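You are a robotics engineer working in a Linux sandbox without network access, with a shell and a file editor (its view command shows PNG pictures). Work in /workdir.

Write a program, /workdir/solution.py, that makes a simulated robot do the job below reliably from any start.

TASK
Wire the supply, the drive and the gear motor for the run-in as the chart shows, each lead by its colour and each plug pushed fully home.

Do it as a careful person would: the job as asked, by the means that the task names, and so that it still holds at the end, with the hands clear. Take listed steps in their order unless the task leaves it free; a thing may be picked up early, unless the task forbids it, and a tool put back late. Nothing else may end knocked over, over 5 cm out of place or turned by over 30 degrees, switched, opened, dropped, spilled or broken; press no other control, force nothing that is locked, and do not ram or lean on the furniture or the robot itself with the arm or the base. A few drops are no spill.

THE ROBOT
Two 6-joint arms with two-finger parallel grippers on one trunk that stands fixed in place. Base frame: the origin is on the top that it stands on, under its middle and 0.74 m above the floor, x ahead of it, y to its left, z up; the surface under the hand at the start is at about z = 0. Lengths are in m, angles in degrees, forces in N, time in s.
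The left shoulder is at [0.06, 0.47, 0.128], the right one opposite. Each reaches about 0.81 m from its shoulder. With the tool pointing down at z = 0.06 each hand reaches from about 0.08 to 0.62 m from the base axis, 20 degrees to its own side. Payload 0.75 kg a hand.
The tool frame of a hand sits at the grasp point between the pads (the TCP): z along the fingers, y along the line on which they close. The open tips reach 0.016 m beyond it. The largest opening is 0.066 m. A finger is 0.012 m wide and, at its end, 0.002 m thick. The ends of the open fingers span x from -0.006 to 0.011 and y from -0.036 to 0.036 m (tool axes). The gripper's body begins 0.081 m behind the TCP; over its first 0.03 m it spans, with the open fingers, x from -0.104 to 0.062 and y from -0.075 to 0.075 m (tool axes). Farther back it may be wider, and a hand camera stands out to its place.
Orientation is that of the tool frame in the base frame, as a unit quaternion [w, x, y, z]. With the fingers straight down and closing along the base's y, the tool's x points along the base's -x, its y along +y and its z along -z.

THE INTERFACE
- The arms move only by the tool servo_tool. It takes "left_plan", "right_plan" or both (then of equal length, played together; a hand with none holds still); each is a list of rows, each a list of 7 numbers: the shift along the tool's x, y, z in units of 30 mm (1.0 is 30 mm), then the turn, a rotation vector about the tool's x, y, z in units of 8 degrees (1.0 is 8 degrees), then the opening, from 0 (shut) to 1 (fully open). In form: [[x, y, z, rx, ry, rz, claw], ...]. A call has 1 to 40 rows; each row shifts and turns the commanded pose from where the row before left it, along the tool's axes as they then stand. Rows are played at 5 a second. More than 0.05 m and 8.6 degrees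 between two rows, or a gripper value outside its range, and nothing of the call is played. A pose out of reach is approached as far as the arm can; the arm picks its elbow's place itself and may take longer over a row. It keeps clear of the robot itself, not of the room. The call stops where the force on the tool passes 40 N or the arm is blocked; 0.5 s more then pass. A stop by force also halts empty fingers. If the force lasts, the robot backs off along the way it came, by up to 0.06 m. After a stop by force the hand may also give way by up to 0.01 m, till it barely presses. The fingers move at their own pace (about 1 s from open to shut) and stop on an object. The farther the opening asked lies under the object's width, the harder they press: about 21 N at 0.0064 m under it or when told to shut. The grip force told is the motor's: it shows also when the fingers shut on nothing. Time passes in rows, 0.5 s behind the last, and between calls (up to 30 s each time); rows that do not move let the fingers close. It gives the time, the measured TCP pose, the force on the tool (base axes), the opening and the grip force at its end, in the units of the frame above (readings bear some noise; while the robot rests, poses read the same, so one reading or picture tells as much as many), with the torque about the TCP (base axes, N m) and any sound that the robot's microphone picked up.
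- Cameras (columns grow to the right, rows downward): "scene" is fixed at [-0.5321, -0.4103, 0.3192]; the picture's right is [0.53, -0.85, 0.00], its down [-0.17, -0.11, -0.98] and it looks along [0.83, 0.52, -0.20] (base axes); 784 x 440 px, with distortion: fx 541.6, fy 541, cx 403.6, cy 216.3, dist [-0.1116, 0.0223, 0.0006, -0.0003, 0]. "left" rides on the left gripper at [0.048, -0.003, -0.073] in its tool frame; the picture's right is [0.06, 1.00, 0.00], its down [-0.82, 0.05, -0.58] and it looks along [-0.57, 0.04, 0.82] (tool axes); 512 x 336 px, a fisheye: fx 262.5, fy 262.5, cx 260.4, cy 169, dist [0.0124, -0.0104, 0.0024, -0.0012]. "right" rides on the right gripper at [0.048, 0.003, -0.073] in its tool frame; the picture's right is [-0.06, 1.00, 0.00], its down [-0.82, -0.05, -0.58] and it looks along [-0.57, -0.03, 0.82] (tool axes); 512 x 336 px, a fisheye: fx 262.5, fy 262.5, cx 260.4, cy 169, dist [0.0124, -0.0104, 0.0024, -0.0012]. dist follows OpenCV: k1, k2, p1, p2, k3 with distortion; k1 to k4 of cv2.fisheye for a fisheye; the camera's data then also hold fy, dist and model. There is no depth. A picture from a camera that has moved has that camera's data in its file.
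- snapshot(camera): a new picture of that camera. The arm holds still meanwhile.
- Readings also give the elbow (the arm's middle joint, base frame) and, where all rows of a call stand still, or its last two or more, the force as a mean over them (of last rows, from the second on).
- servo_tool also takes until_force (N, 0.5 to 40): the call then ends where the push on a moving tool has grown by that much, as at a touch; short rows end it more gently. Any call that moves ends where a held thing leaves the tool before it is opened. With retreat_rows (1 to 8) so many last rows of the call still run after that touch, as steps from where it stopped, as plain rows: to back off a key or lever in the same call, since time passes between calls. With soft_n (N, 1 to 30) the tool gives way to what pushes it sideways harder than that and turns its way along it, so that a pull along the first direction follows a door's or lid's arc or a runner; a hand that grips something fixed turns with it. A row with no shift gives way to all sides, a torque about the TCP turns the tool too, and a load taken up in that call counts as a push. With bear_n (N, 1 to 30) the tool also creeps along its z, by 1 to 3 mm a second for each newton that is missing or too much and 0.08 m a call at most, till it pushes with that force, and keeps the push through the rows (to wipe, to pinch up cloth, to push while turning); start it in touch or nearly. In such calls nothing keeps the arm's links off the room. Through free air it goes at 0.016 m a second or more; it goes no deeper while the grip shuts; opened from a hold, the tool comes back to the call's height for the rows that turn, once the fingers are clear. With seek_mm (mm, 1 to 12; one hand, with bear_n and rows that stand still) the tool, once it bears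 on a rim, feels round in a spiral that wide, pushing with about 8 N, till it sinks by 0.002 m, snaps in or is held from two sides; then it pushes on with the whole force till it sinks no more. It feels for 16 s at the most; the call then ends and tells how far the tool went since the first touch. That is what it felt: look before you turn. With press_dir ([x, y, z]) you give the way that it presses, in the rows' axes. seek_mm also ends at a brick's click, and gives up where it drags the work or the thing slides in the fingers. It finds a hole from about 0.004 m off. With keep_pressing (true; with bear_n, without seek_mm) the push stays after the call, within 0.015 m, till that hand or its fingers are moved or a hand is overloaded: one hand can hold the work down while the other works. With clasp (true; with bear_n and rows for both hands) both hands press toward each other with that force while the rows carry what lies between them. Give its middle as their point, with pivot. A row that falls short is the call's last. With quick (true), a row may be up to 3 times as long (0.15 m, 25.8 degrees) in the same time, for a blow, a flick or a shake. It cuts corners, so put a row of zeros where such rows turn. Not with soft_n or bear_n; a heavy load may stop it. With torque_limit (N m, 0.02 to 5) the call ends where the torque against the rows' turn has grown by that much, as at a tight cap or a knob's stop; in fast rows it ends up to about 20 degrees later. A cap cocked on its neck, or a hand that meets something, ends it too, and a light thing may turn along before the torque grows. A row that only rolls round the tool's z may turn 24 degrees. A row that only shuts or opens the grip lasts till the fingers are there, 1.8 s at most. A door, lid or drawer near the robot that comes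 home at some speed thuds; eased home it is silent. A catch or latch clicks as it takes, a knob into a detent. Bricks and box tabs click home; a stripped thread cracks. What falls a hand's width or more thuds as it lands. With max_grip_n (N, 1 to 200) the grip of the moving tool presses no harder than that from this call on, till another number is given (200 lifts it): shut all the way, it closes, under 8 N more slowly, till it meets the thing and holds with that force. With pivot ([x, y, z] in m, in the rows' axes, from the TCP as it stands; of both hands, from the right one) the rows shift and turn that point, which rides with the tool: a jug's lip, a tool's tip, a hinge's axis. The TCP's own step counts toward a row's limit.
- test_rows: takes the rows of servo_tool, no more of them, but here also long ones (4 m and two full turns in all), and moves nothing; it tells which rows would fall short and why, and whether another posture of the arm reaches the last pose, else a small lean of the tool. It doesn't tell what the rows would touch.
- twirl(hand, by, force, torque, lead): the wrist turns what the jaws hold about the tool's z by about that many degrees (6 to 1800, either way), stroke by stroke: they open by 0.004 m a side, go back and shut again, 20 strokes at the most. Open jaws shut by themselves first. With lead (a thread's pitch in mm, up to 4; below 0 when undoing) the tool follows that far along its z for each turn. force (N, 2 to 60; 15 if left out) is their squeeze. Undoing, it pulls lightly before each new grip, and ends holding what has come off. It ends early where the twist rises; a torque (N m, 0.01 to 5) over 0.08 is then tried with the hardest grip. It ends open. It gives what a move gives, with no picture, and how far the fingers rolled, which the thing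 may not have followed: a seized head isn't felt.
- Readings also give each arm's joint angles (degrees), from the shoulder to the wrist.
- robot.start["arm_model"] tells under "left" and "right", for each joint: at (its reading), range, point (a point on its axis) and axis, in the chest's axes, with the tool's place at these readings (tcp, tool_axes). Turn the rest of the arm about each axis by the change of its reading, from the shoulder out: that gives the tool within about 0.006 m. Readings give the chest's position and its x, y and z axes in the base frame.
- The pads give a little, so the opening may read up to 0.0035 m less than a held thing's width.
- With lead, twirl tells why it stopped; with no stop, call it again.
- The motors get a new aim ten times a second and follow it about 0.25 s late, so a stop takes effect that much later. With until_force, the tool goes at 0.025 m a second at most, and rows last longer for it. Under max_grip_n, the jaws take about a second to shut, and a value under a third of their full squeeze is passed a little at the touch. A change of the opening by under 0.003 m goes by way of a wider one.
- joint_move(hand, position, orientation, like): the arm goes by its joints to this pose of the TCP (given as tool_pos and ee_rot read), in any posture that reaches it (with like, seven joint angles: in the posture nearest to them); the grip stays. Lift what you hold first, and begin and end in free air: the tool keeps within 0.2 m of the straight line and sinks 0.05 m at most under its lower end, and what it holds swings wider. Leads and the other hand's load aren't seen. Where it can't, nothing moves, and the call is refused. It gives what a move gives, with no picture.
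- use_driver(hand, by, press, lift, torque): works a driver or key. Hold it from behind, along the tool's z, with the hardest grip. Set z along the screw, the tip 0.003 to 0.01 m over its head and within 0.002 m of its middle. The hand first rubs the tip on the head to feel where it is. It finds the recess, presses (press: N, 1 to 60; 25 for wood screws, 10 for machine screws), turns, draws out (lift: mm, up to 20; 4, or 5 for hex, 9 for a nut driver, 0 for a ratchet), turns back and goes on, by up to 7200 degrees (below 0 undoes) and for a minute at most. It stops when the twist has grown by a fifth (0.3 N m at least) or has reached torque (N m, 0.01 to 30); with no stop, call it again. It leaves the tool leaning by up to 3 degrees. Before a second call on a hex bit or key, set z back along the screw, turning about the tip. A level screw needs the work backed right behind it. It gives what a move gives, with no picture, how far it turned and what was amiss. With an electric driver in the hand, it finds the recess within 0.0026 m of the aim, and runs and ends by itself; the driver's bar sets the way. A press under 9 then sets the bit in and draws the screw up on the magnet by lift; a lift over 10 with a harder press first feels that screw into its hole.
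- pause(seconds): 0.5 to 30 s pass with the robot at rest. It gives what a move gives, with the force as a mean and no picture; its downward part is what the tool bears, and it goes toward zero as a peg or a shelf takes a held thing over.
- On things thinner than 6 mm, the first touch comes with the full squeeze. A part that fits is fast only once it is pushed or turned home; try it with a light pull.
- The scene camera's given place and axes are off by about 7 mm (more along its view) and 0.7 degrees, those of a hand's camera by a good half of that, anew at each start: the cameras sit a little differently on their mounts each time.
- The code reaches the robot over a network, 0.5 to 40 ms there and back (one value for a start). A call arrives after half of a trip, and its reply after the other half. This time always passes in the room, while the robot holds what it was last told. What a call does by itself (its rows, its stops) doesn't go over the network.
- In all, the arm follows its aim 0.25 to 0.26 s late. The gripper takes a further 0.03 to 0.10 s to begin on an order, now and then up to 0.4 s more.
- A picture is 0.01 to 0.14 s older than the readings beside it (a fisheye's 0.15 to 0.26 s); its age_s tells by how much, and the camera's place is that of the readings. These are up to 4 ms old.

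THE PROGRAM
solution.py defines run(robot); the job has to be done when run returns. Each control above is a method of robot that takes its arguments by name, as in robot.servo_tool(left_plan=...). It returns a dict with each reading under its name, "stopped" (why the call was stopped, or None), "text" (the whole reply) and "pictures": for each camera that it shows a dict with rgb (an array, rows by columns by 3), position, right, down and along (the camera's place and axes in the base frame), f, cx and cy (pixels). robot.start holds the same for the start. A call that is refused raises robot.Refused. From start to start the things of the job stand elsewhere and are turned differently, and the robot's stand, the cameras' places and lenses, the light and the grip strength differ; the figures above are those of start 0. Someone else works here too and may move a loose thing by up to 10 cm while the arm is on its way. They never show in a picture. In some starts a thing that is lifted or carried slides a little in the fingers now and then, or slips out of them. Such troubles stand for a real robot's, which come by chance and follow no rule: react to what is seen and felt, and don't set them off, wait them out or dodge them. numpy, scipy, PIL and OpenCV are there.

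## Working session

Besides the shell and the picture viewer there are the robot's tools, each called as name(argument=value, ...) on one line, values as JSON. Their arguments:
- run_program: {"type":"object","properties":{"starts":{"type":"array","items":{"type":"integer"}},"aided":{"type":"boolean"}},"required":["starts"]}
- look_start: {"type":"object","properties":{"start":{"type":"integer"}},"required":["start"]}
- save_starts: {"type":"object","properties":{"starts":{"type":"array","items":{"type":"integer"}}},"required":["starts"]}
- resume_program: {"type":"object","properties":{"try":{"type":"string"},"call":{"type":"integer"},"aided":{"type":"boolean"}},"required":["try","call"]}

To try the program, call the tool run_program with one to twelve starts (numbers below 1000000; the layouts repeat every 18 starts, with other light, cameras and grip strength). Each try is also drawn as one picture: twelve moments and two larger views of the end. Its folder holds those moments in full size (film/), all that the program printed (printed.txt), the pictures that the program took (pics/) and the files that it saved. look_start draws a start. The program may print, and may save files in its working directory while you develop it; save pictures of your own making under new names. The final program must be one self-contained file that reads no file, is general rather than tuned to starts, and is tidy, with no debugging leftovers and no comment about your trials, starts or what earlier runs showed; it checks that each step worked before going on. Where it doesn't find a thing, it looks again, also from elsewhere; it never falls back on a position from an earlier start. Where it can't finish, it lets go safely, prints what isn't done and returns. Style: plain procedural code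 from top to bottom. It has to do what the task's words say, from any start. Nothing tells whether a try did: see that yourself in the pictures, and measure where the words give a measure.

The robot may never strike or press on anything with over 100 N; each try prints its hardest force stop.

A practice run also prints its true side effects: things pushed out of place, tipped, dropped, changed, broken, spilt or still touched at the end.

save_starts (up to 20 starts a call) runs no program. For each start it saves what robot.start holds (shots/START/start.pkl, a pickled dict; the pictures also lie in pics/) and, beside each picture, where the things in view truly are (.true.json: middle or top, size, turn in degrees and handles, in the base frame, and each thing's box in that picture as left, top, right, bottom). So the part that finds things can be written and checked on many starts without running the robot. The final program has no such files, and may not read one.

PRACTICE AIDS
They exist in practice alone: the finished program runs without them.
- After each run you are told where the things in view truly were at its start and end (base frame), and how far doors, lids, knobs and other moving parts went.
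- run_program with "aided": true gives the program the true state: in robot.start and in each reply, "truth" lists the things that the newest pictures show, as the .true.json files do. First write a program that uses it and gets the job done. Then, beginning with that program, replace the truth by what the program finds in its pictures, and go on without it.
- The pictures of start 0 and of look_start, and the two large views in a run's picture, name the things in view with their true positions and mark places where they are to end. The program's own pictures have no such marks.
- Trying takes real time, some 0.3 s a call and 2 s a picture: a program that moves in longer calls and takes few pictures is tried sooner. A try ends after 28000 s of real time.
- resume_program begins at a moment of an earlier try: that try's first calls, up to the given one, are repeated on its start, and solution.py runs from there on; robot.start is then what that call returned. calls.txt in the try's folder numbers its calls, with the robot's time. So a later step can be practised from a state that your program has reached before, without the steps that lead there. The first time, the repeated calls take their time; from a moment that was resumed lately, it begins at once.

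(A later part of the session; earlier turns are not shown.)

run_program(starts=[1,2,4,15], aided=true)

```text
start 1: the program ran to its end; ended at 506 s after 302 calls; force stops 0; side effects: none; picture: runs/022_start1/film.png
truly, at the start (base frame, m): red lead middle [0.087, -0.011, 0.003]; red plug middle [0.064, 0.168, 0.008], turned 8.0 degrees; red plug middle [0.111, -0.189, 0.008], turned -173.0 degrees; black lead middle [0.19, -0.056, 0.003]; black plug middle [0.187, 0.123, 0.008], turned 0.0 degrees; black plug middle [0.194, -0.234, 0.008], turned 180.0 degrees; orange lead middle [0.135, -0.107, 0.003]; orange plug middle [0.141, 0.07, 0.008], turned -2.0 degrees; orange plug middle [0.13, -0.285, 0.008], turned 178.0 degrees; green lead middle [0.18, -0.176, 0.004]; green plug middle [0.218, -0.001, 0.008], turned -14.0 degrees; green plug middle [0.153, -0.353, 0.008], turned 172.0 degrees; wiring chart middle [0.491, -0.075, 0.142], turned -107.0 degrees
truly, at the end (base frame, m): red lead middle [0.145, 0.126, 0.027]; red plug middle [0.222, 0.24, 0.048], turned -90.0 degrees; red plug middle [0.222, 0.022, 0.048], turned -90.0 degrees; black lead middle [0.141, 0.077, 0.027]; black plug middle [0.222, 0.14, 0.048], turned -90.0 degrees; black plug middle [0.222, -0.03, 0.048], turned -90.0 degrees; orange lead middle [0.133, -0.175, 0.033]; orange plug middle [0.22, -0.086, 0.048], turned -90.0 degrees; orange plug middle [0.22, -0.27, 0.048], turned -90.0 degrees; green lead middle [0.135, -0.229, 0.03]; green plug middle [0.221, -0.142, 0.048], turned -90.0 degrees; green plug middle [0.222, -0.328, 0.048], turned -90.0 degrees
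   held 0.69 [ 11.7   0.3 -15.4] [ 0.7 17.7  0.2]
[232]    tip [-26.1   0.9  -0.4] off [ 0.3  0.2 -0.3]
[239]    push 1 [0.9 0.  0.2] [-2.9  7.2 -1.1] [0. 0. 0.]
[240]    push 5 [ 3.1 -0.1  0.3] [-5.4  9.5  0.8] [0. 0. 0.]
[241]    push 8 [6.5 0.  0.3] [-7.  10.7  1.4] [ 0.   0.1 -0.3]
[242]    push 12 [7.7 0.  0.1] [-8.2  9.6  2.6] [ 0.   0.2 -0.6]
[243]    push 15 [9.1 0.  0.2] [-12.7  11.5   5.9] [ 0.   0.2 -0.8]
   !! call 244 None [('heard', 'snap')]
[244]    push 19 [11.8  0.1  0. ] [-9.5  9.7  5.3] [ 0.   0.3 -1.2]
[245]    push 21 [13.   0.1 -0.1] [-12.9  14.7   6.4] [ 0.   0.3 -1.2]
[246]    push 23 [13.1  0.1 -0.3] [-17.1  14.4   8.1] [ 0.   0.3 -1.2]
[251]    home? 0 V 0.9 1.0 [ 0.2 -0.2  0.1] [ 0.5 -0.3 -0.1]
checkpoint 250
[251] == LEAD black 7 [0, 0, 0, 0] {'black': -3.1}
[253] survey left -0.11 0.06 0 [([-0.054, 0.041], -59, 0.98)]
[253] GRIP left black - body [-0.054  0.041] -59 swing/pitch/roll -8 14 18 open 0.033 cost 4.3
[257] close fit 0.86 [-0. -0.  0.] -0.1
[260] shut 0.0146 [0.7 0.7 0.3]
checkpoint 262
[264]    held 0.74 [ 12.    0.1 -17.2] [-0.  13.5 -0. ]
[264]    held 0.72 [ 12.2   0.1 -16.9] [-0.1 11.2 -0. ]
[264]    held 0.73 [ 12.6   0.1 -17.3] [-0.1  9.5 -0. ]
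[264]    tip [-26.   -0.4   2. ] off [ 0.1  0.1 -0.4]
[271]    push 2 [1.  0.1 0.9] [-3.3 12.   0.2] [0. 0. 0.]
[272]    push 5 [2.1 0.1 1. ] [-4.9 13.4 -0.3] [0. 0. 0.]
[273]    push 9 [ 3.5 -0.1  1. ] [-7.2 14.9  1. ] [0. 0. 0.]
[274]    push 12 [ 6.3 -0.2  0.7] [-5.6  4.2  7. ] [ 0.   0.1 -0.8]
[275]    push 16 [ 7.3 -0.4  0.4] [-9.9 16.3  3.3] [ 0.   0.3 -1.5]
[276]    push 19 [ 8.  -0.2 -0.1] [-8.3  8.9  6.4] [ 0.   0.5 -2. ]
[277]    push 23 [ 8.4 -0.2 -0.1] [-11.7  18.2   1.9] [ 0.   0.6 -2.2]
   !! call 278 None [('heard', 'snap')]
[278]    push 26 [12.7 -0.2 -0.3] [-10.5  13.3   4.4] [ 0.   0.8 -2.5]
[279]    push 28 [12.9 -0.2 -0.4] [-13.8  18.5   6.1] [ 0.   0.8 -2.5]
[284]    home? - 0.95 1.0 [0.  0.  0.1] [ 0.1 -0.4 -0.1]
[286]    home? 24 V 0.95 1.0 [ 0.2 -0.  -0. ] [0.2 0.1 0.3]
[288]    home? 0 V 0.88 1.0 [-0.  -0.1  0.1] [ 0.2 -0.3 -0.2]
[290]    home? + 1.0 1.0 [-0.  -0.1  0.1] [ 0.2 -0.2 -0.2]
[292]    home? - 0.85 1.0 [-0.  -0.   0.1] [ 0.2 -0.5 -0.2]
[295]    home? MOTOR 1.0 1.0 [0.6 0.2 0.1] [-0.2 -0.1 -0.6]
[297]    home? ENCODER 0.98 1.0 [ 1.4 -0.   0.1] [-0.4 -0.5 -0.5]
[299]    home? motor POWER 1.0 1.0 [ 0.5 -0.1  0.1] [-0.1 -0.3 -0.1]
[301]    home? motor ENCODER 0.91 1.0 [ 0.5 -0.3  0.1] [ 0.2 -0.4 -0.5]
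cpu 54 s, robot time 505.6, calls 302

start 2: the program ran to its end; ended at 691 s after 394 calls; force stops 0; side effects: none; picture: runs/022_start2/film.png
truly, at the start (base frame, m): red lead middle [0.116, 0.096, 0.003]; red plug middle [0.114, 0.276, 0.008], turned 1.0 degrees; red plug middle [0.119, -0.084, 0.008], turned -179.0 degrees; black lead middle [0.184, 0.038, 0.003]; black plug middle [0.168, 0.216, 0.008], turned 3.0 degrees; black plug middle [0.215, -0.14, 0.008], turned -168.0 degrees; orange lead middle [0.17, -0.096, 0.003]; orange plug middle [0.149, 0.081, 0.008], turned 7.0 degrees; orange plug middle [0.192, -0.273, 0.008], turned -173.0 degrees; green lead middle [0.044, 0.033, 0.003]; green plug middle [0.06, 0.211, 0.008], turned -5.0 degrees; green plug middle [0.027, -0.146, 0.008], turned 175.0 degrees; wiring chart middle [0.542, -0.04, 0.142], turned -101.0 degrees
truly, at the end (base frame, m): red lead middle [0.141, 0.137, 0.034]; red plug middle [0.222, 0.24, 0.048], turned -90.0 degrees; red plug middle [0.222, 0.022, 0.048], turned -90.0 degrees; black lead middle [0.132, 0.061, 0.027]; black plug middle [0.222, 0.14, 0.048], turned -90.0 degrees; black plug middle [0.222, -0.03, 0.048], turned -90.0 degrees; orange lead middle [0.135, -0.171, 0.031]; orange plug middle [0.22, -0.086, 0.049], turned -91.0 degrees; orange plug middle [0.219, -0.27, 0.047], turned -90.0 degrees; green lead middle [0.138, -0.246, 0.045]; green plug middle [0.221, -0.328, 0.048], turned 90.0 degrees; green plug middle [0.221, -0.142, 0.049], turned 90.0 degrees
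 -0.8]
[323] pull to [-0.07  -0.409  0.265] 45 end [-0.1046 -0.2226] -> [-0.0997 -0.2489] 101
checkpoint 325
[327]    held 0.92 [ 10.4  -0.1 -18.1] [-0.4 27.2 -0.7]
[327]    tip [-27.2   1.8   0.1] off [-0.2 -0.1 -0.4]
[333]    push 1 [ 0.6 -0.9 -0.5] [-2.8 -4.5  0.3] [0. 0. 0.]
[334]    push 5 [ 3.6 -0.6 -0.9] [-6.1 -4.4  2.4] [0. 0. 0.]
[335]    push 8 [ 6.7 -0.4 -0.5] [-5.2 -1.8 -0.8] [0.  0.3 0.5]
[336]    push 12 [ 8.8 -0.2 -0.7] [-10.5  -4.4   1.2] [0.  0.7 0.7]
[337]    push 15 [10.8 -0.1 -0.8] [-12.2  -7.6   3.9] [0.  0.7 1. ]
   !! call 338 None [('heard', 'snap')]
[338]    push 19 [13.6 -0.3 -0.9] [-20.7  -9.5   6.9] [0.  0.6 1.4]
[343]    home? motor ENCODER 0.93 1.0 [ 1.3 -0.   0.1] [-0.8 -0.5 -0.2]
checkpoint 342
[343] == LEAD green 7 [1, 0, 1, 2] {'green': -2.7}
[345] survey right -0.11 0.21 0 [([-0.086, -0.245], 89, 1.0)]
[345] GRIP right green ENCODER body [-0.086 -0.245] 89 swing/pitch/roll 16 14 -5 open 0.036 cost 1.8
[349] close fit 0.79 [2.2 3.1 0. ] 9.1
[352] shut 0.0148 [0.1 1.6 0.4]
checkpoint 354
[356]    held 0.84 [ 11.4  -0.  -15.5] [ 0.4 14.1 -1. ]
[356]    held 0.85 [ 11.5   0.  -15.2] [ 0.6 11.7 -1. ]
[356]    held 0.9 [ 12.6  -0.  -14.6] [ 1.1 -1.  -0.8]
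[356]    tip [-26.1   1.1   2.3] off [-0.3  0.1  0.2]
[363]    push 2 [ 0.8 -0.2  0.3] [-3.  -6.5 -2. ] [0. 0. 0.]
[364]    push 5 [ 1.5 -0.2 -0.4] [-5.3 -4.9 -1.1] [0. 0. 0.]
[365]    push 9 [ 3.7 -0.7 -1.5] [-5.8 -5.8 -2.5] [0. 0. 0.]
[366]    push 12 [ 6.5 -0.2 -1.7] [ -6.9 -10.   -2.3] [0.  0.6 0.9]
[367]    push 16 [ 7.5 -0.2 -1. ] [ -8.1  -6.  -12.8] [0.  0.7 1.9]
[368]    push 19 [ 8.9 -0.2 -1.2] [-14.  -13.6   0.6] [0.  0.9 2.3]
   !! call 369 None [('heard', 'snap')]
[369]    push 23 [12.9 -0.2 -1.2] [-13.8 -16.3   2.2] [0.  1.1 2.7]
[370]    push 25 [13.1 -0.2 -1. ] [-12.1  -4.4  -1.4] [0.  1.1 2.7]
[371]    push 27 [13.2 -0.3 -1. ] [-15.3  -8.6  -4.1] [0.  1.1 2.7]
[376]    home? ENCODER 0.92 1.0 [1.9 0.2 0.1] [ 0.4 -0.4  0. ]
[378]    home? motor ENCODER 0.97 1.0 [ 1.4 -0.2  0.2] [-1.8 -0.7 -0.9]
[380]    home? motor POWER 1.0 1.0 [-1.1  0.   0.1] [-0.1 -0.3 -0. ]
[382]    home? ENCODER 0.92 1.0 [ 1.6 -0.2  0.1] [ 0.1 -0.4 -0.5]
[384]    home? MOTOR 1.0 1.0 [0.7 0.  0. ] [-0.1 -0.2 -0.6]
[386]    home? - 0.97 1.0 [-0.5  0.   0.1] [-0.2 -0.4 -0.5]
[388]    home? + 1.0 1.0 [ 0.3 -0.   0.1] [-0.2 -0.2 -0.2]
[391]    home? 0 V 0.89 1.0 [ 0.2 -0.   0.1] [-0.5 -0.3 -0.1]
[393]    home? 24 V 0.95 1.0 [-0.2  0.1  0. ] [ 0.1 -0.1  0.2]
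cpu 69 s, robot time 690.8, calls 394

start 4: the program ran to its end; ended at 1468 s after 959 calls; force stops 0; side effects: none; picture: runs/022_start4/film.png
truly, at the start (base frame, m): red lead middle [0.047, -0.021, 0.003]; red plug middle [0.064, 0.158, 0.008], turned -5.0 degrees; red plug middle [0.03, -0.2, 0.008], turned 175.0 degrees; black lead middle [0.191, -0.022, 0.003]; black plug middle [0.177, 0.157, 0.008], turned 5.0 degrees; black plug middle [0.205, -0.202, 0.008], turned -175.0 degrees; orange lead middle [0.142, -0.028, 0.003]; orange plug middle [0.134, 0.148, 0.008], turned 0.0 degrees; orange plug middle [0.169, -0.204, 0.008], turned -167.0 degrees; green lead middle [0.113, -0.162, 0.003]; green plug middle [0.074, 0.013, 0.008], turned 13.0 degrees; green plug middle [0.152, -0.337, 0.008], turned -167.0 degrees; wiring chart middle [0.538, -0.059, 0.142], turned -97.0 degrees
truly, at the end (base frame, m): red lead middle [0.143, 0.139, 0.033]; red plug middle [0.222, 0.24, 0.048], turned -90.0 degrees; red plug middle [0.222, 0.022, 0.048], turned -89.0 degrees; black lead middle [0.135, 0.065, 0.03]; black plug middle [0.222, 0.14, 0.048], turned -89.0 degrees; black plug middle [0.222, -0.03, 0.048], turned -89.0 degrees; orange lead middle [0.134, -0.173, 0.03]; orange plug middle [0.22, -0.086, 0.048], turned -91.0 degrees; orange plug middle [0.22, -0.27, 0.048], turned -89.0 degrees; green lead middle [0.141, -0.218, 0.03]; green plug middle [0.221, -0.142, 0.049], turned -90.0 degrees; green plug middle [0.221, -0.328, 0.048], turned -91.0 degrees
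.  -2.7  0.2]
[880]    push 27 [ 7.6  1.4 -0.5] [-3.6 14.9  0.3] [ 0.  -3.4  0.3]
[881]    push 30 [ 8.   1.4 -0.4] [-4.7 16.1  0.8] [ 0.  -4.   0.3]
[882]    push 34 [10.3  1.5 -0.3] [-10.2  -4.6   3. ] [ 0.  -4.6  0.2]
   !! call 883 None [('heard', 'snap')]
[883]    push 37 [12.   1.6 -1. ] [-10.1  -6.9   5.4] [ 0.  -5.   0.1]
[884]    push 39 [12.5  1.7 -1. ] [-12.  -14.3   3.7] [ 0.  -5.   0.1]
[890]    home? 0 V 0.85 1.0 [-0.7 -0.1  0.2] [-0.5 -0.5  1. ]
checkpoint 889
[890] == LEAD black 7 [4, 3, 0, 7] {'black': -1.7}
[893] survey right -0.11 0.06 0 []
[895] survey right -0.11 0.21 0 [([-0.092, -0.095], -84, 0.89)]
[895] GRIP right black None cable [-0.092  0.016] 90 swing/pitch/roll 0 0 0 open 0.020 cost 3.9
[901] shut 0.0011 [ 0.3 -0.1 -0.2]
[902] lay down at [-0.1514  0.1367  0.0157] [113.6428   0.      -0.    ]
checkpoint 907
[907] == LEAD black 7 [4, 4, 0, 7] {'black': -1.0}
[910] survey left -0.13 0.1 -20 [([-0.118, 0.019], -68, 1.0)]
[910] GRIP left black - body [-0.118  0.019] -68 swing/pitch/roll 0 19 0 open 0.031 cost 1.6
[914] close fit 0.95 [-0.1 -0.   0. ] 0.1
[917] shut 0.0138 [-1.2 -0.1 -0.8]
checkpoint 919
[921]    held 0.92 [ 11.9  -0.1 -15.4] [-0.3 18.9 -0.1]
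[921]    tip [-28.    1.5   0.5] off [ 0.7 -0.1 -0.2]
[928]    push 2 [ 1.2 -0.3  0. ] [-1.1  1.2  2.6] [0. 0. 0.]
[929]    push 6 [ 2.5 -0.2  0.2] [-4.2  7.5  1.6] [0. 0. 0.]
[930]    push 9 [ 3.3 -0.3  0.2] [-5.4 10.5  0.4] [0. 0. 0.]
[931]    push 13 [ 6.4 -0.1  0.1] [-5.8 10.6  2.9] [ 0.   0.1 -0.3]
[932]    push 16 [ 7.2 -0.3  0.1] [-7.4 14.1  2.9] [ 0.   0.2 -0.5]
[933]    push 20 [ 7.8 -0.4 -0.1] [-9.5 16.   3.9] [ 0.   0.4 -0.7]
[934]    push 23 [ 8.2 -0.3 -0.1] [-10.7  13.9   3.9] [ 0.   0.6 -0.9]
   !! call 935 None [('heard', 'snap')]
[935]    push 27 [12.2 -0.4 -0.3] [-9.5 11.   3.7] [ 0.   0.8 -1.1]
[936]    push 29 [12.6 -0.5 -0.4] [-11.2   4.6   8.4] [ 0.   0.8 -1.1]
[941]    home? - 0.98 1.0 [-0.1 -0.1  0.2] [-0.1 -0.5  0.4]
[943]    home? 24 V 0.95 1.0 [0.2 0.  0.1] [-0.  -0.2  0.4]
[945]    home? 0 V 0.88 1.0 [-0.2  0.   0.2] [-0.3 -0.5  0. ]
[947]    home? + 1.0 1.0 [-0.2 -0.   0.1] [ 0.1 -0.4 -0.5]
[949]    home? - 0.98 1.0 [ 0.1 -0.1  0.1] [-0.  -0.5  0.5]
[952]    home? MOTOR 1.0 1.0 [-0.   0.2  0.1] [-0.1 -0.3  0.2]
[954]    home? ENCODER 0.88 1.0 [1.4 0.1 0.2] [ 0.6 -0.7 -0.6]
[956]    home? motor POWER 0.95 1.0 [-0.   0.   0.1] [-0.3 -0.3 -0.3]
[958]    home? motor ENCODER 0.87 1.0 [0.6 0.2 0.1] [ 1.6 -0.3 -0. ]
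cpu 147 s, robot time 1468.5, calls 959

start 15: the program ran to its end; ended at 1075 s after 614 calls; force stops 0; side effects: none; picture: runs/022_start15/film.png
truly, at the start (base frame, m): red lead middle [0.055, -0.012, 0.003]; red plug middle [0.06, 0.168, 0.008], turned -2.0 degrees; red plug middle [0.05, -0.192, 0.008], turned 178.0 degrees; black lead middle [0.193, -0.037, 0.003]; black plug middle [0.201, 0.143, 0.008], turned -3.0 degrees; black plug middle [0.185, -0.217, 0.008], turned 178.0 degrees; orange lead middle [0.125, 0.005, 0.003]; orange plug middle [0.129, 0.182, 0.008], turned -1.0 degrees; orange plug middle [0.122, -0.173, 0.008], turned 179.0 degrees; green lead middle [0.169, -0.173, 0.003]; green plug middle [0.2, 0.004, 0.008], turned -10.0 degrees; green plug middle [0.138, -0.35, 0.008], turned 170.0 degrees; wiring chart middle [0.481, 0.008, 0.142], turned -98.0 degrees
truly, at the end (base frame, m): red lead middle [0.141, 0.138, 0.033]; red plug middle [0.222, 0.24, 0.048], turned -90.0 degrees; red plug middle [0.222, 0.022, 0.048], turned -90.0 degrees; black lead middle [0.162, 0.022, 0.029]; black plug middle [0.222, 0.14, 0.048], turned -13.0 degrees; black plug middle [0.222, -0.03, 0.048], turned -90.0 degrees; orange lead middle [0.162, -0.153, 0.034]; orange plug middle [0.22, -0.086, 0.048], turned -92.0 degrees; orange plug middle [0.22, -0.27, 0.048], turned -90.0 degrees; green lead middle [0.044, -0.23, 0.007]; green plug middle [0.134, -0.174, 0.011], turned -102.0 degrees; green plug middle [0.115, -0.357, 0.008], turned -123.0 degrees
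 6.   0.8 -1.9] [-9.  -3.1 -8.3] [ 0.  -0.4  1.3]
[562]    push 19 [ 5.8  1.1 -0.6] [-14.   -4.5  -3.5] [ 0.  -0.8  2.3]
[563]    push 23 [ 6.   2.  -0.7] [-19.8  -8.3   0.9] [ 0.  -1.5  2.2]
[564]    held 0.89 [ 11.6  -0.4 -17.8] [-0.3  5.7 -1.1]
[564]    tip [ 5.   1.3 -0.2] off [0.  0.5 0.4]
[566]    held 0.9 [ 11.6  -0.2 -16.7] [-0.2  5.6 -1. ]
[566]    tip [-28.7  -0.5   1.7] off [-0.2  0.1  0.1]
[570]    push 1 [ 0.5 -0.3  0.1] [-3.1 -6.   0.1] [0. 0. 0.]
[571]    push 4 [ 4.3  0.4 -0.3] [-3.  -6.7 -1.5] [0. 0. 0.]
[572]    push 8 [ 4.8  0.5 -0.2] [-7.2 -5.9 -0.9] [ 0.  -0.3  0.2]
[573]    push 11 [ 5.3  0.6 -1.3] [-9.  -6.1 -2.3] [ 0.  -0.6  0.3]
[574]    push 15 [ 5.4  0.7 -1.5] [-10.6  -3.5  -5.4] [ 0.  -0.9  1. ]
[575]    push 18 [ 5.6  0.8 -1.7] [-13.7  -5.2  -4.3] [ 0.  -1.3  1.8]
[576]    push 22 [ 5.5  1.1 -1.6] [-15.2  -1.4  -9.2] [ 0.  -1.8  2.5]
[577]    push 25 [ 5.3  1.  -1.4] [-19.6  -3.3 -12.1] [ 0.  -2.5  3. ]
[578]    held 0.91 [ 11.1  -0.4 -15.9] [-0.7  5.5 -1.3]
[578]    tip [4.7 0.3 0.5] off [-0.2  0.4  0.2]
[580]    held 0.89 [ 10.9  -0.2 -15.3] [-0.4  5.5 -1.2]
[580]    tip [-27.9   0.1   0. ] off [-0.2  0.   0.2]
[584]    push 2 [ 1.9  0.6 -0.2] [-2.8 -5.8 -1.4] [0. 0. 0.]
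[585]    push 6 [ 5.6 -0.1 -0.7] [-3.5 -3.9 -1. ] [0. 0. 0.]
[586]    push 9 [ 6.3  0.5 -0.3] [-7.5 -7.8  1.2] [0.  0.1 0.5]
[587]    push 13 [ 6.9  0.6 -0.3] [-7.3 -8.6  1.9] [ 0.  -0.2  0.6]
[588]    push 16 [ 7.6  0.6 -0.4] [-12.   -9.6   3.3] [ 0.  -0.6  0.7]
[589]    push 20 [ 8.4  0.8 -0.5] [-14.9  -9.8   2.6] [ 0.  -1.   0.7]
[590]    push 23 [ 8.5  0.8 -0.6] [-19.3 -10.1   4.6] [ 0.  -1.4  0.7]
[591]    held 0.8 [ 10.6  -0.3 -14.7] [-0.5  5.5 -1.2]
[591]    held 0.8 [ 10.7  -0.4 -14.3] [-0.6  4.  -0.9]
[591]    held 0.87 [ 8.1 -0.3 -9.9] [-1.  13.9 -1.9]
[591]    tip [ 7.8  0.4 -1.5] off [0.2 0.2 0.4]
[593]    held 0.92 [ 10.5  -0.2 -14.4] [-0.5  5.5 -1.3]
[593]    tip [-28.2   0.1  -0.2] off [-0.2  0.   0.3]
[593]    lost, or no room to push
[602]    home? motor POWER 1.0 1.0 [0.5 0.  0.1] [-0.1 -0.3 -0.8]
[604]    home? MOTOR 1.0 1.0 [-0.  0.  0.] [-0.3 -0.1 -1. ]
[606]    home? - 0.93 1.0 [-0.  -0.   0.1] [-0.2 -0.4 -0.2]
[608]    home? + 1.0 1.0 [0.  0.1 0.1] [-0.3 -0.3 -0.9]
[611]    home? 0 V 0.92 1.0 [-0.1 -0.2  0.1] [ 0.2 -0.4  1.1]
[613]    home? 24 V 0.97 1.0 [ 0.1 -0.  -0. ] [0.2 0.  0.4]
Not done: the green lead is not plugged into ENCODER.
Not done: the green lead is not plugged into motor ENCODER.
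cpu 118 s, robot time 1074.8, calls 614
```

```bash
cd /workdir; cp -r src dev/src_022; for s in 1 2; do echo "=== $s"; grep -v "^checkpoint" runs/022_start$s/printed.txt | grep -v "   push\|held\|home?\|close fit\|snap\|  tip" | sed 's/swing\/pitch\/roll//' | cut -c1-170; done
```

```text
=== 1
[36] == LEAD red 0 [0, 0, 0, 0] {'red': -2.6, 'black': -1.0, 'orange': -0.8, 'green': 2.2}
[36] GRIP left red 24 V body [-0.171  0.225] 98  -16 19 11 open 0.036 cost 1.6
[44] shut 0.0138 [ 1.4 -0.5 -0.8]
[45] pull to [-0.1    0.299  0.09 ] 45 end [-0.1246 -0.1286] -> [-0.1271 -0.0205] -95
[68] == LEAD red 1 [0, 0, 0, 0] {'red': -3.0, 'black': -1.0, 'orange': -1.0, 'green': 2.2}
[70] survey left -0.11 0.06 0 [([-0.146, 0.012], -91, 1.0)]
[70] GRIP left red + body [-0.146  0.012] -91  0 19 -11 open 0.031 cost 1.7
[77] shut 0.0142 [-0.8 -1.   1.1]
[102] == LEAD orange 2 [0, 0, 0, 0] {'black': -1.0, 'orange': -1.0, 'green': 2.1}
[102] GRIP right orange motor POWER body [-0.105 -0.226] -92  0 19 0 open 0.031 cost 0.1
[110] shut 0.0137 [-1.  -1.8 -0.6]
[111] pull to [-0.1   -0.311  0.165] 45 end [-0.0943  0.1299] -> [-0.0973 -0.0275] 89
[129] == LEAD orange 3 [0, 0, 0, 0] {'black': -1.0, 'orange': -3.1, 'green': -1.3}
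[131] survey right -0.11 0.06 0 [([-0.124, -0.015], 77, 1.0)]
[131] GRIP right orange MOTOR body [-0.124 -0.015] 77  0 19 0 open 0.031 cost 0.2
[138] shut 0.0138 [-0.8 -1.1 -1.2]
[161] == LEAD green 4 [0, 0, 0, 0] {'black': -1.0, 'green': -1.3}
[161] GRIP right green motor ENCODER body [-0.083 -0.292] -99  8 27 5 open 0.033 cost 1.4
[168] shut 0.0149 [-0.2  0.2 -0.4]
[169] pull to [-0.13  -0.289  0.24 ] 45 end [-0.018   0.0565] -> [-0.0611 -0.093 ] 71
[188] == LEAD green 5 [0, 0, 0, 0] {'black': -1.0, 'green': -3.4}
[190] survey right -0.11 0.06 0 [([-0.088, -0.084], 45, 0.81)]
[190] GRIP right green ENCODER body [-0.088 -0.084] 45  0 19 0 open 0.031 cost 0.0
[197] shut 0.0147 [-0.7  1.4 -0.5]
[219] == LEAD black 6 [0, 0, 0, 0] {'black': -1.0}
[219] GRIP left black 0 V body [-0.049  0.18 ] 89  -16 19 -5 open 0.036 cost 1.2
[227] shut 0.0136 [ 0.   0.4 -0.7]
[228] pull to [-0.13   0.199  0.265] 45 end [-0.0407 -0.174 ] -> [-0.0842  0.0428] -74
[251] == LEAD black 7 [0, 0, 0, 0] {'black': -3.1}
[253] survey left -0.11 0.06 0 [([-0.054, 0.041], -59, 0.98)]
[253] GRIP left black - body [-0.054  0.041] -59  -8 14 18 open 0.033 cost 4.3
[260] shut 0.0146 [0.7 0.7 0.3]
cpu 54 s, robot time 505.6, calls 302
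=== 2
[36] == LEAD green 0 [0, 0, 0, 0] {'red': 1.6, 'black': -1.0, 'orange': -0.7, 'green': -2.8}
[36] GRIP right green motor ENCODER body [-0.21  -0.086] -96  16 19 -5 open 0.036 cost 1.6
[43] shut 0.0148 [ 6.6  0.6 -0.7]
[44] pull to [-0.07  -0.289  0.24 ] 45 end [-0.1766  0.2697] -> [-0.1256 -0.0888] 106
[52] == LEAD black 0 [0, 0, 0, 1] {'red': 1.6, 'black': -3.0, 'orange': -0.7, 'green': -0.9}
[52] GRIP left black 0 V body [-0.067  0.273] 94  -16 19 -5 open 0.036 cost 1.2
[60] shut 0.0138 [ 0.1  0.1 -0.4]
[61] pull to [-0.1    0.199  0.09 ] 45 end [-0.2659 -0.463 ] -> [-0.1543 -0.05  ] -102
[85] == LEAD black 1 [0, 0, 0, 1] {'red': -1.8, 'black': -3.1, 'orange': -0.8, 'green': 1.1}
[88] survey right -0.13 0.1 -20 [([-0.026, -0.078], -58, 1.0)]
[88] GRIP right black - body [-0.026 -0.078] -58  0 19 18 open 0.031 cost 1.7
[95] shut 0.0147 [1.  1.4 1.3]
[120] == LEAD red 2 [0, 0, 0, 1] {'red': -1.8, 'orange': -0.7, 'green': -0.5}
[120] GRIP left red 24 V body [-0.121  0.333] 91  0 19 5 open 0.031 cost 0.1
[128] shut 0.0141 [-0.5  0.6  0.1]
[129] pull to [-0.07   0.339  0.215] 45 end [-0.116  -0.0239] -> [-0.1055  0.102 ] -99
[162] == LEAD red 3 [0, 0, 0, 1] {'red': -3.4, 'orange': -1.1, 'green': -0.5}
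[164] survey left -0.11 0.06 0 []
[166] survey left -0.11 0.21 0 [([-0.131, 0.094], -57, 0.84)]
[166] GRIP left red None cable [-0.17   0.184] 110  0 0 0 open 0.020 cost 3.5
[172] shut 0.0022 [-1.5 -0.   0.5]
[173] lay down at [-0.1766  0.3093  0.0157] [106.9116   0.       0.    ]
[178] == LEAD red 3 [1, 0, 0, 1] {'red': -3.4, 'orange': -1.0, 'green': -0.7}
[181] survey left -0.14 0.25 -20 [([-0.167, 0.201], -57, 1.0)]
[181] GRIP left red + body [-0.167  0.201] -57  0 19 0 open 0.031 cost 0.4
[188] shut 0.014 [-0.4 -2.3  0.7]
[210] == LEAD orange 4 [1, 0, 0, 1] {'orange': -1.0, 'green': -0.7}
[210] GRIP right orange motor POWER body [-0.044 -0.214] -83  0 19 11 open 0.031 cost 0.6
[218] shut 0.0143 [-0.9 -0.6 -0.6]
[219] pull to [-0.13  -0.231  0.24 ] 45 end [-0.0859  0.1373] -> [-0.0963 -0.026 ] 81
[240] == LEAD orange 5 [1, 0, 0, 1] {'orange': -3.1, 'green': -1.1}
[242] survey right -0.11 0.06 0 [([-0.129, -0.0], 56, 1.0)]
[242] GRIP right orange MOTOR body [-0.129 -0.   ] 56  0 19 0 open 0.031 cost 0.2
   !! call 247 None [('right hand out of reach, approached as far as the arm can', "row 3 (row 3: the arm would meet the robot's body; short by 0.004 m and 1.0 degrees)")
[251] == LEAD orange 5 [1, 0, 1, 1] {'orange': -5.7, 'green': -2.5}
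[251] GRIP right orange MOTOR body [-0.129 -0.001] 56  16 19 0 open 0.036 cost 1.9
[258] shut 0.0137 [0.6 1.9 0.7]
[279] == LEAD green 6 [1, 0, 1, 1] {'green': -2.5}
[279] GRIP right green motor ENCODER body [-0.125 -0.262] -22  0 27 0 open 0.031 cost 0.4
[286] shut 0.015 [-0.3 -1.8 -0.8]
[287] pull to [-0.07  -0.389  0.265] 45 end [-0.1533 -0.0941] -> [-0.1145 -0.2324] 106
[304]    lost, or no room to push
[311] == LEAD green 6 [1, 0, 1, 2] {'green': -0.4}
[313] survey right -0.11 0.21 0 [([-0.104, -0.223], -47, 0.94)]
[315] survey right -0.14 0.25 -20 [([-0.17, -0.229], -18, 1.0), ([-0.105, -0.223], -47, 0.98)]
[315] GRIP right green motor ENCODER body [-0.17  -0.229] -18  0 27 0 open 0.031 cost 0.4
[322] shut 0.0146 [ 0.3 -0.3 -0.8]
[323] pull to [-0.07  -0.409  0.265] 45 end [-0.1046 -0.2226] -> [-0.0997 -0.2489] 101
[343] == LEAD green 7 [1, 0, 1, 2] {'green': -2.7}
[345] survey right -0.11 0.21 0 [([-0.086, -0.245], 89, 1.0)]
[345] GRIP right green ENCODER body [-0.086 -0.245] 89  16 14 -5 open 0.036 cost 1.8
[352] shut 0.0148 [0.1 1.6 0.4]
cpu 69 s, robot time 690.8, calls 394
```

```bash
cd /workdir; for s in 4 15; do echo "=== $s"; grep -v "^checkpoint" runs/022_start$s/printed.txt | grep -v "   push\|held\|home?\|close fit\|  tip" | sed 's/swing\/pitch\/roll//' | cut -c1-150; done
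```

```text
=== 4
[36] == LEAD red 0 [0, 0, 0, 0] {'red': -3.1, 'black': -1.0, 'orange': -0.8, 'green': -1.3}
[36] GRIP left red 24 V body [-0.172  0.215] 87  0 19 11 open 0.031 cost 0.5
[44] shut 0.0146 [ 0.7 -0.3 -0.2]
[45] pull to [-0.07   0.299  0.265] 45 end [-0.2046 -0.1397] -> [-0.127   0.1465] -111
   !! call 60 None [('heard', 'snap')]
[66] == LEAD red 1 [0, 0, 0, 0] {'red': -3.0, 'black': -1.0, 'orange': -1.0, 'green': -1.3}
[68] survey left -0.11 0.21 0 []
[70] survey left -0.13 0.1 -20 [([-0.181, 0.101], -75, 0.98)]
[70] GRIP left red None cable [-0.19  0.15] 90  180 0 0 open 0.020 cost 1.8
   !! call 75 None [('left hand out of reach, approached as far as the arm can', "row 1 (row 1: the arm would meet the robot's body; short by 0.006 m 
[79] == LEAD red 1 [1, 0, 0, 0] {'red': -6.6, 'black': 0.7, 'orange': -0.8, 'green': -1.3}
[79] GRIP left red None cable [-0.192  0.166] 90  180 0 0 open 0.020 cost 2.3
   !! call 83 None [('left hand out of reach, approached as far as the arm can', "row 2 (row 2: the arm would meet the robot's body; short by 0.006 m 
[87] == LEAD red 1 [2, 0, 0, 0] {'red': -5.9, 'black': 0.7, 'orange': -0.8, 'green': -1.3}
[87] GRIP left red None cable [-0.192  0.184] 90  180 0 0 open 0.020 cost 2.9
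[93] shut 0.0024 [-0.2 -0.2  0.1]
[94] lay down at [-0.089   0.1694  0.0157] [-105.3865    0.        0.    ]
[99] == LEAD red 1 [3, 0, 0, 0] {'red': -1.6, 'black': -1.0, 'orange': -1.0, 'green': -1.3}
[101] survey left -0.11 0.21 0 [([-0.138, 0.099], -57, 1.0)]
[101] GRIP left red + body [-0.138  0.099] -57  0 19 0 open 0.024 cost 0.6
   !! call 106 None [('left hand out of reach, approached as far as the arm can', "row 1 (row 1: the arm would meet the robot's body; short by 0.005 m
[110] == LEAD red 1 [4, 0, 0, 0] {'red': -3.6, 'black': 2.4, 'orange': -0.8, 'green': -1.3}
[110] GRIP left red + body [-0.138  0.099] -58  0 27 -11 open 0.024 cost 2.3
[117] shut 0.0144 [-0.  -1.2  0.8]
   !! call 136 None [('heard', 'snap')]
[142] == LEAD green 2 [4, 0, 0, 0] {'black': -1.0, 'orange': -1.0, 'green': -1.3}
[142] GRIP right green motor ENCODER body [-0.084 -0.278] -78  0 27 0 open 0.031 cost 0.4
[150] shut 0.0149 [ 0.2  1.  -0.2]
[151] pull to [-0.07  -0.289  0.24 ] 45 end [-0.1585  0.0657] -> [-0.1214 -0.0877] 104
   !! call 166 None [('heard', 'snap')]
[173] == LEAD green 3 [4, 0, 0, 0] {'black': -1.0, 'orange': -1.0, 'green': -3.0}
[175] survey right -0.11 0.06 0 []
[177] survey right -0.13 0.1 -20 [([-0.162, -0.048], 85, 0.98)]
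[177] GRIP right green ENCODER body [-0.162 -0.048] 85  0 19 0 open 0.031 cost 0.0
[184] shut 0.0141 [-0.9 -0.6 -0.3]
[268] == LEAD green 3 [4, 0, 0, 1] {'black': -1.0, 'orange': -0.8, 'green': -3.0}
[270] survey right -0.11 0.21 0 [([-0.101, -0.11], 72, 0.98)]
[270] GRIP right green ENCODER body [-0.101 -0.11 ] 72  0 19 0 open 0.031 cost 0.0
[277] shut 0.0137 [ 0.5 -0.1 -0. ]
[356] == LEAD green 3 [4, 0, 0, 2] {'black': -1.0, 'orange': -0.5, 'green': -2.3}
[358] survey right -0.11 0.06 0 [([-0.075, -0.092], 52, 0.94)]
[358] GRIP right green ENCODER body [-0.075 -0.092] 52  8 19 0 open 0.033 cost 0.6
[365] shut 0.0142 [ 0.4 -0.8 -1.5]
[463] == LEAD green 3 [4, 0, 0, 3] {'black': -1.0, 'orange': -1.0, 'green': -1.6}
[465] survey right -0.11 0.21 0 [([-0.105, -0.118], 54, 0.98)]
[465] GRIP right green ENCODER body [-0.105 -0.118] 54  0 19 0 open 0.031 cost 0.8
[472] shut 0.0138 [ 1.1 -0.3 -1.6]
[553] == LEAD black 3 [4, 0, 0, 4] {'black': -1.0, 'orange': -0.3, 'green': -0.9}
[553] GRIP left black None body [-0.059  0.214] 94  180 10 10 open 0.031 cost 0.4
[561] shut 0.0141 [-1.   0.7 -0.3]
[562] lay down at [-0.0824  0.1801  0.0197] [-121.7538    9.8466   10.1511]
[567] == LEAD green 3 [4, 1, 0, 4] {'black': 1.0, 'orange': -0.8, 'green': -0.9}
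[570] survey right -0.11 0.06 0 [([-0.102, -0.088], 56, 1.0)]
[570] GRIP right green ENCODER body [-0.102 -0.088] 56  0 19 0 open 0.031 cost 0.0
[577] shut 0.0137 [ 0.1 -0.5 -1.4]
[656] == LEAD orange 3 [4, 1, 0, 5] {'black': 1.0, 'orange': -0.4, 'green': -0.2}
[656] GRIP right orange motor POWER body [-0.071 -0.149] -78  0 19 5 open 0.024 cost 1.4
[663] shut 0.0143 [ 1.4 -1.   0.3]
[664] pull to [-0.13  -0.291  0.19 ] 45 end [-0.1093  0.2086] -> [-0.1095 -0.0277] 86
   !! call 678 None [('heard', 'snap')]
[684] == LEAD orange 4 [4, 1, 0, 5] {'black': 1.0, 'orange': -2.7, 'green': -1.9}
[686] survey right -0.11 0.06 0 [([-0.151, -0.003], 79, 0.87)]
[686] GRIP right orange MOTOR body [-0.151 -0.003] 79  0 19 0 open 0.031 cost 0.4
[693] shut 0.0139 [ 1.2 -0.3  0.2]
   !! call 709 None [('heard', 'snap')]
[716] == LEAD green 5 [4, 1, 0, 5] {'black': -0.2, 'green': -2.2}
[716] GRIP right green ENCODER body [-0.101 -0.118] 53  -16 19 0 open 0.036 cost 2.5
[723] shut 0.0141 [0.4 1.2 0.6]
[801] == LEAD black 5 [4, 1, 0, 6] {'black': -0.2, 'green': 0.1}
[801] GRIP left black None cable [-0.13   0.088] 50  0 0 0 open 0.020 cost 2.5
[804] not there
[804] == LEAD green 5 [4, 2, 0, 6] {'black': 1.7, 'green': 0.1}
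[807] survey right -0.11 0.06 0 [([-0.068, -0.097], 58, 0.98)]
[807] GRIP right green ENCODER body [-0.068 -0.097] 58  -8 27 0 open 0.033 cost 1.7
[809] not there
[809] == LEAD green 5 [4, 2, 0, 7] {'black': 0.4, 'green': -1.1}
[809] GRIP right green ENCODER body [-0.069 -0.096] 58  0 19 0 open 0.037 cost 1.4
[816] shut 0.0146 [0.5 0.8 0.3]
   !! call 832 None [('heard', 'snap')]
[838] == LEAD black 6 [4, 2, 0, 7] {'black': 0.4}
[838] GRIP right black None cable [-0.142 -0.024] 0  0 0 0 open 0.020 cost 1.9
[840] not there
[840] == LEAD black 6 [4, 3, 0, 7] {'black': 0.4}
[840] GRIP right black 0 V body [-0.095 -0.006] 34  0 19 0 open 0.031 cost 3.5
[847] shut 0.0139 [ 0.9  1.  -0.9]
[848] pull to [-0.07   0.199  0.09 ] 45 end [-0.0102 -0.1489] -> [-0.0157 -0.117 ] -80
   !! call 883 None [('heard', 'snap')]
[890] == LEAD black 7 [4, 3, 0, 7] {'black': -1.7}
[893] survey right -0.11 0.06 0 []
[895] survey right -0.11 0.21 0 [([-0.092, -0.095], -84, 0.89)]
[895] GRIP right black None cable [-0.092  0.016] 90  0 0 0 open 0.020 cost 3.9
[901] shut 0.0011 [ 0.3 -0.1 -0.2]
[902] lay down at [-0.1514  0.1367  0.0157] [113.6428   0.      -0.    ]
[907] == LEAD black 7 [4, 4, 0, 7] {'black': -1.0}
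[910] survey left -0.13 0.1 -20 [([-0.118, 0.019], -68, 1.0)]
[910] GRIP left black - body [-0.118  0.019] -68  0 19 0 open 0.031 cost 1.6
[917] shut 0.0138 [-1.2 -0.1 -0.8]
   !! call 935 None [('heard', 'snap')]
cpu 147 s, robot time 1468.5, calls 959
=== 15
[36] == LEAD red 0 [0, 0, 0, 0] {'red': -3.1, 'black': -1.0, 'orange': -0.9, 'green': 2.1}
[36] GRIP left red 24 V body [-0.175  0.225] 90  0 14 11 open 0.031 cost 0.8
[44] shut 0.0145 [ 0.8 -0.2 -0.1]
[45] pull to [-0.1    0.319  0.265] 45 end [-0.1847 -0.1313] -> [-0.1376  0.1606] -103
   !! call 58 None [('heard', 'snap')]
[64] == LEAD red 1 [0, 0, 0, 0] {'red': -3.0, 'black': -1.0, 'orange': -0.9, 'green': 2.1}
[66] survey left -0.11 0.21 0 []
[68] survey left -0.13 0.1 -20 [([-0.167, 0.115], -57, 1.0)]
[68] GRIP left red None cable [-0.184  0.146] 110  0 0 0 open 0.020 cost 1.4
[75] shut 0.0019 [-0.2 -0.2  0.3]
[76] lay down at [-0.1169  0.127   0.0157] [107.444   0.     -0.   ]
[81] == LEAD red 1 [1, 0, 0, 0] {'red': -3.0, 'black': -1.0, 'orange': -1.1, 'green': 2.1}
[83] survey left -0.11 0.06 0 [([-0.107, 0.089], -60, 0.89)]
[83] GRIP left red + body [-0.107  0.089] -60  8 19 0 open 0.026 cost 2.5
[90] shut 0.0142 [-2.9 -1.9  1.1]
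   !! call 108 None [('heard', 'snap')]
[115] == LEAD orange 2 [1, 0, 0, 0] {'black': -1.0, 'orange': -1.1, 'green': 2.1}
[115] GRIP right orange motor POWER body [-0.113 -0.115] -91  16 19 5 open 0.036 cost 1.2
[123] shut 0.014 [ 0.1 -0.5 -0.6]
[124] pull to [-0.1   -0.311  0.165] 45 end [-0.1069  0.2398] -> [-0.1052 -0.0276] 91
   !! call 137 None [('heard', 'snap')]
[143] == LEAD orange 3 [1, 0, 0, 0] {'black': -1.0, 'orange': -3.1, 'green': -1.3}
[145] survey right -0.11 0.06 0 [([-0.149, -0.016], 84, 0.79)]
[145] GRIP right orange MOTOR body [-0.149 -0.016] 84  0 19 0 open 0.031 cost 0.0
[152] shut 0.0141 [ 0.3 -0.4 -0.2]
   !! call 167 None [('heard', 'snap')]
[175] == LEAD green 4 [1, 0, 0, 0] {'black': -1.0, 'green': -1.3}
[175] GRIP right green motor ENCODER body [-0.096 -0.288] -101  0 19 -5 open 0.031 cost 0.4
[182] shut 0.0152 [ 0.   0.  -0.3]
[183] pull to [-0.13  -0.289  0.24 ] 45 end [-0.0346  0.0609] -> [-0.072  -0.0895] 74
[191] == LEAD black 4 [1, 0, 0, 1] {'black': -1.0, 'green': 0.7}
[191] GRIP left black None body [-0.035  0.199] 87  180 10 20 open 0.031 cost 1.8
[199] shut 0.0149 [-0.2 -0.6  0.9]
[200] lay down at [-0.0846  0.2114  0.0205] [-123.4512    9.3913   20.2836]
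[205] == LEAD green 4 [1, 1, 0, 1] {'black': 1.0, 'green': 0.7}
[208] survey right -0.11 0.21 0 [([-0.12, -0.296], -4, 0.98), ([-0.117, -0.104], 34, 0.91)]
[208] GRIP right green None body [-0.12  -0.296] -4  38 -5 -10 open 0.042 cost 4.4
   !! call 211 None [('right hand out of reach, approached as far as the arm can', "row 3 (row 3: the arm would meet the robot's body; short by 0.007 
[211] == LEAD green 4 [1, 1, 0, 2] {'black': 1.0, 'green': -0.8}
[211] GRIP right green None cable [-0.112 -0.298] 0  0 0 -10 open 0.020 cost 5.7
[214] no longer in reach
[214] == LEAD green 4 [1, 1, 0, 3] {'black': 1.0, 'green': 0.1}
[214] GRIP right green None cable [-0.18 -0.28] 160  0 0 20 open 0.020 cost 6.3
   !! call 217 None [('right hand out of reach, approached as far as the arm can', "row 5 (row 5: the arm would meet the robot's body; short by 0.007 
[217] == LEAD green 4 [1, 1, 0, 4] {'black': 1.0, 'green': 0.8}
[217] GRIP right green None body [-0.117 -0.104] 34  0 10 0 open 0.031 cost 4.6
[225] shut 0.014 [-0.1 -0.3 -0.3]
[226] lay down at [-0.079  -0.1494  0.0184] [30. 10.  0.]
[231] == LEAD black 4 [1, 1, 0, 5] {'black': 1.0, 'green': 1.4}
[234] survey left -0.11 0.21 0 [([-0.08, 0.209], 59, 1.0), ([-0.053, -0.11], -75, 0.89)]
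[234] GRIP left black 0 V body [-0.08   0.209] 59  0 19 0 open 0.031 cost 0.0
[241] shut 0.0141 [ 0.  -0.5 -0.5]
[242] pull to [-0.13   0.199  0.265] 45 end [-0.0527 -0.11  ] -> [-0.0878  0.0418] -75
[249] == LEAD green 4 [1, 2, 0, 5] {'black': 1.7, 'green': 1.5}
[249] GRIP right green ENCODER body [-0.08  -0.146] 16  0 19 0 open 0.031 cost 0.0
[252] not there
[252] == LEAD black 4 [1, 2, 0, 6] {'black': 1.7, 'green': 2.2}
[255] survey left -0.11 0.21 0 [([-0.052, -0.111], -78, 0.94)]
[257] survey left -0.11 0.06 0 [([-0.053, -0.11], -76, 1.0)]
[260] survey right -0.11 0.06 0 [([-0.053, -0.11], -76, 1.0)]
[263] survey left -0.14 0.25 -20 [([-0.053, -0.11], -76, 1.0)]
[265] survey left -0.13 0.1 -20 [([-0.053, -0.11], -76, 1.0), ([-0.335, 0.472], -4, 0.8)]
[265] GRIP left black 0 V body [-0.335  0.472] -4  0 19 0 open 0.031 cost 0.0
   !! call 266 None [('left hand out of reach, approached as far as the arm can', "row 20 (row 20: the arm would meet the robot's body; short by 0.013
   !! call 268 None [('left hand out of reach, approached as far as the arm can', "row 1 (row 1: the arm would meet the robot's body; short by 0.007 m
[268] no way to the grip
[268] == LEAD black 4 [1, 3, 0, 6] {'black': -1.6, 'green': 2.2}
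[268] GRIP left black 0 V body [-0.335  0.472] -4  0 27 11 open 0.031 cost 1.6
   !! call 270 None [('left hand out of reach, approached as far as the arm can', "row 1 (row 1: the arm would meet the robot's body; short by 0.011 m
   !! call 272 None [('left hand out of reach, approached as far as the arm can', "row 1 (row 1: the arm would meet the robot's body; short by 0.015 m
[272] no way to the grip
[272] == LEAD black 4 [1, 4, 0, 6] {'black': -0.9, 'green': 4.2}
[272] GRIP right black - body [-0.053 -0.11 ] -76  0 19 11 open 0.031 cost 0.9
[281] shut 0.0147 [ 0.  -0.7 -0.6]
[282] pull to [-0.1    0.029  0.09 ] 45 end [-0.3353  0.4718] -> [-0.1989  0.1912] 121
   !! call 299 None [('heard', 'snap')]
[305] == LEAD black 5 [1, 4, 0, 6] {'black': -1.9, 'green': 2.2}
[308] survey left -0.14 0.25 -20 [([-0.105, 0.215], 92, 1.0)]
[308] GRIP left black None cable [-0.102  0.198] 80  0 0 0 open 0.020 cost 4.3
[314] shut 0.0139 [-0.1 -0.3  0.4]
[317] == LEAD black 5 [1, 5, 0, 6] {'black': -2.8, 'green': 2.2}
[317] GRIP left black 0 V body [-0.104  0.215] 92  0 19 5 open 0.031 cost 4.0
[324] shut 0.0141 [ 0.4  0.2 -0.2]
   !! call 341 None [('heard', 'snap')]
[347] == LEAD green 6 [1, 5, 0, 6] {'green': 2.2}
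[347] GRIP right green ENCODER body [-0.08  -0.146] 16  16 19 0 open 0.036 cost 1.8
[355] shut 0.0174 [ 2.4 -0.5  1.1]
[356] pull to [-0.1   -0.083  0.09 ] 45 end [-0.122  -0.2947] -> [-0.122  -0.2947] -96
   !! call 357 None [('heard', 'pop')]
[382]    lost, or no room to push
[406] == LEAD orange 5 [1, 5, 1, 7] {'orange': -4.1, 'green': 2.4}
[409] survey right -0.11 0.21 0 [([-0.048, -0.188], -13, 1.0)]
[409] GRIP right orange motor POWER body [-0.048 -0.188] -13  0 19 0 open 0.031 cost 0.4
[416] shut 0.0141 [ 0.1 -0.7 -0.8]
   !! call 429 None [('heard', 'snap')]
[435] == LEAD green 6 [1, 5, 1, 7] {'green': 2.7}
[437] survey right -0.11 0.06 0 [([-0.112, -0.111], 3, 0.96), ([-0.119, -0.297], -29, 0.89)]
[437] GRIP right green ENCODER body [-0.112 -0.111] 3  0 19 0 open 0.031 cost 3.5
[444] shut 0.0138 [ 0.4 -0.7 -0.3]
[445] pull to [-0.1   -0.083  0.09 ] 45 end [-0.1189 -0.2972] -> [-0.1189 -0.2972] -95
[521] == LEAD green 6 [1, 5, 1, 8] {'green': 3.4}
[523] survey right -0.11 0.06 0 [([-0.118, -0.298], -37, 0.88), ([-0.081, -0.12], -7, 0.86)]
[523] GRIP right green ENCODER body [-0.081 -0.12 ] -7  0 19 0 open 0.031 cost 0.0
[525] not there
[525] == LEAD green 6 [1, 5, 1, 9] {'green': 4.3}
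[525] GRIP right green ENCODER body [-0.079 -0.117] -3  0 27 18 open 0.036 cost 3.0
[532] shut 0.015 [-2.3  4.1  2.5]
[533] pull to [-0.1   -0.083  0.09 ] 45 end [-0.1182 -0.2973] -> [-0.1182 -0.2973] -95
[593]    lost, or no room to push
Not done: the green lead is not plugged into ENCODER.
Not done: the green lead is not plugged into motor ENCODER.
cpu 118 s, robot time 1074.8, calls 614
```

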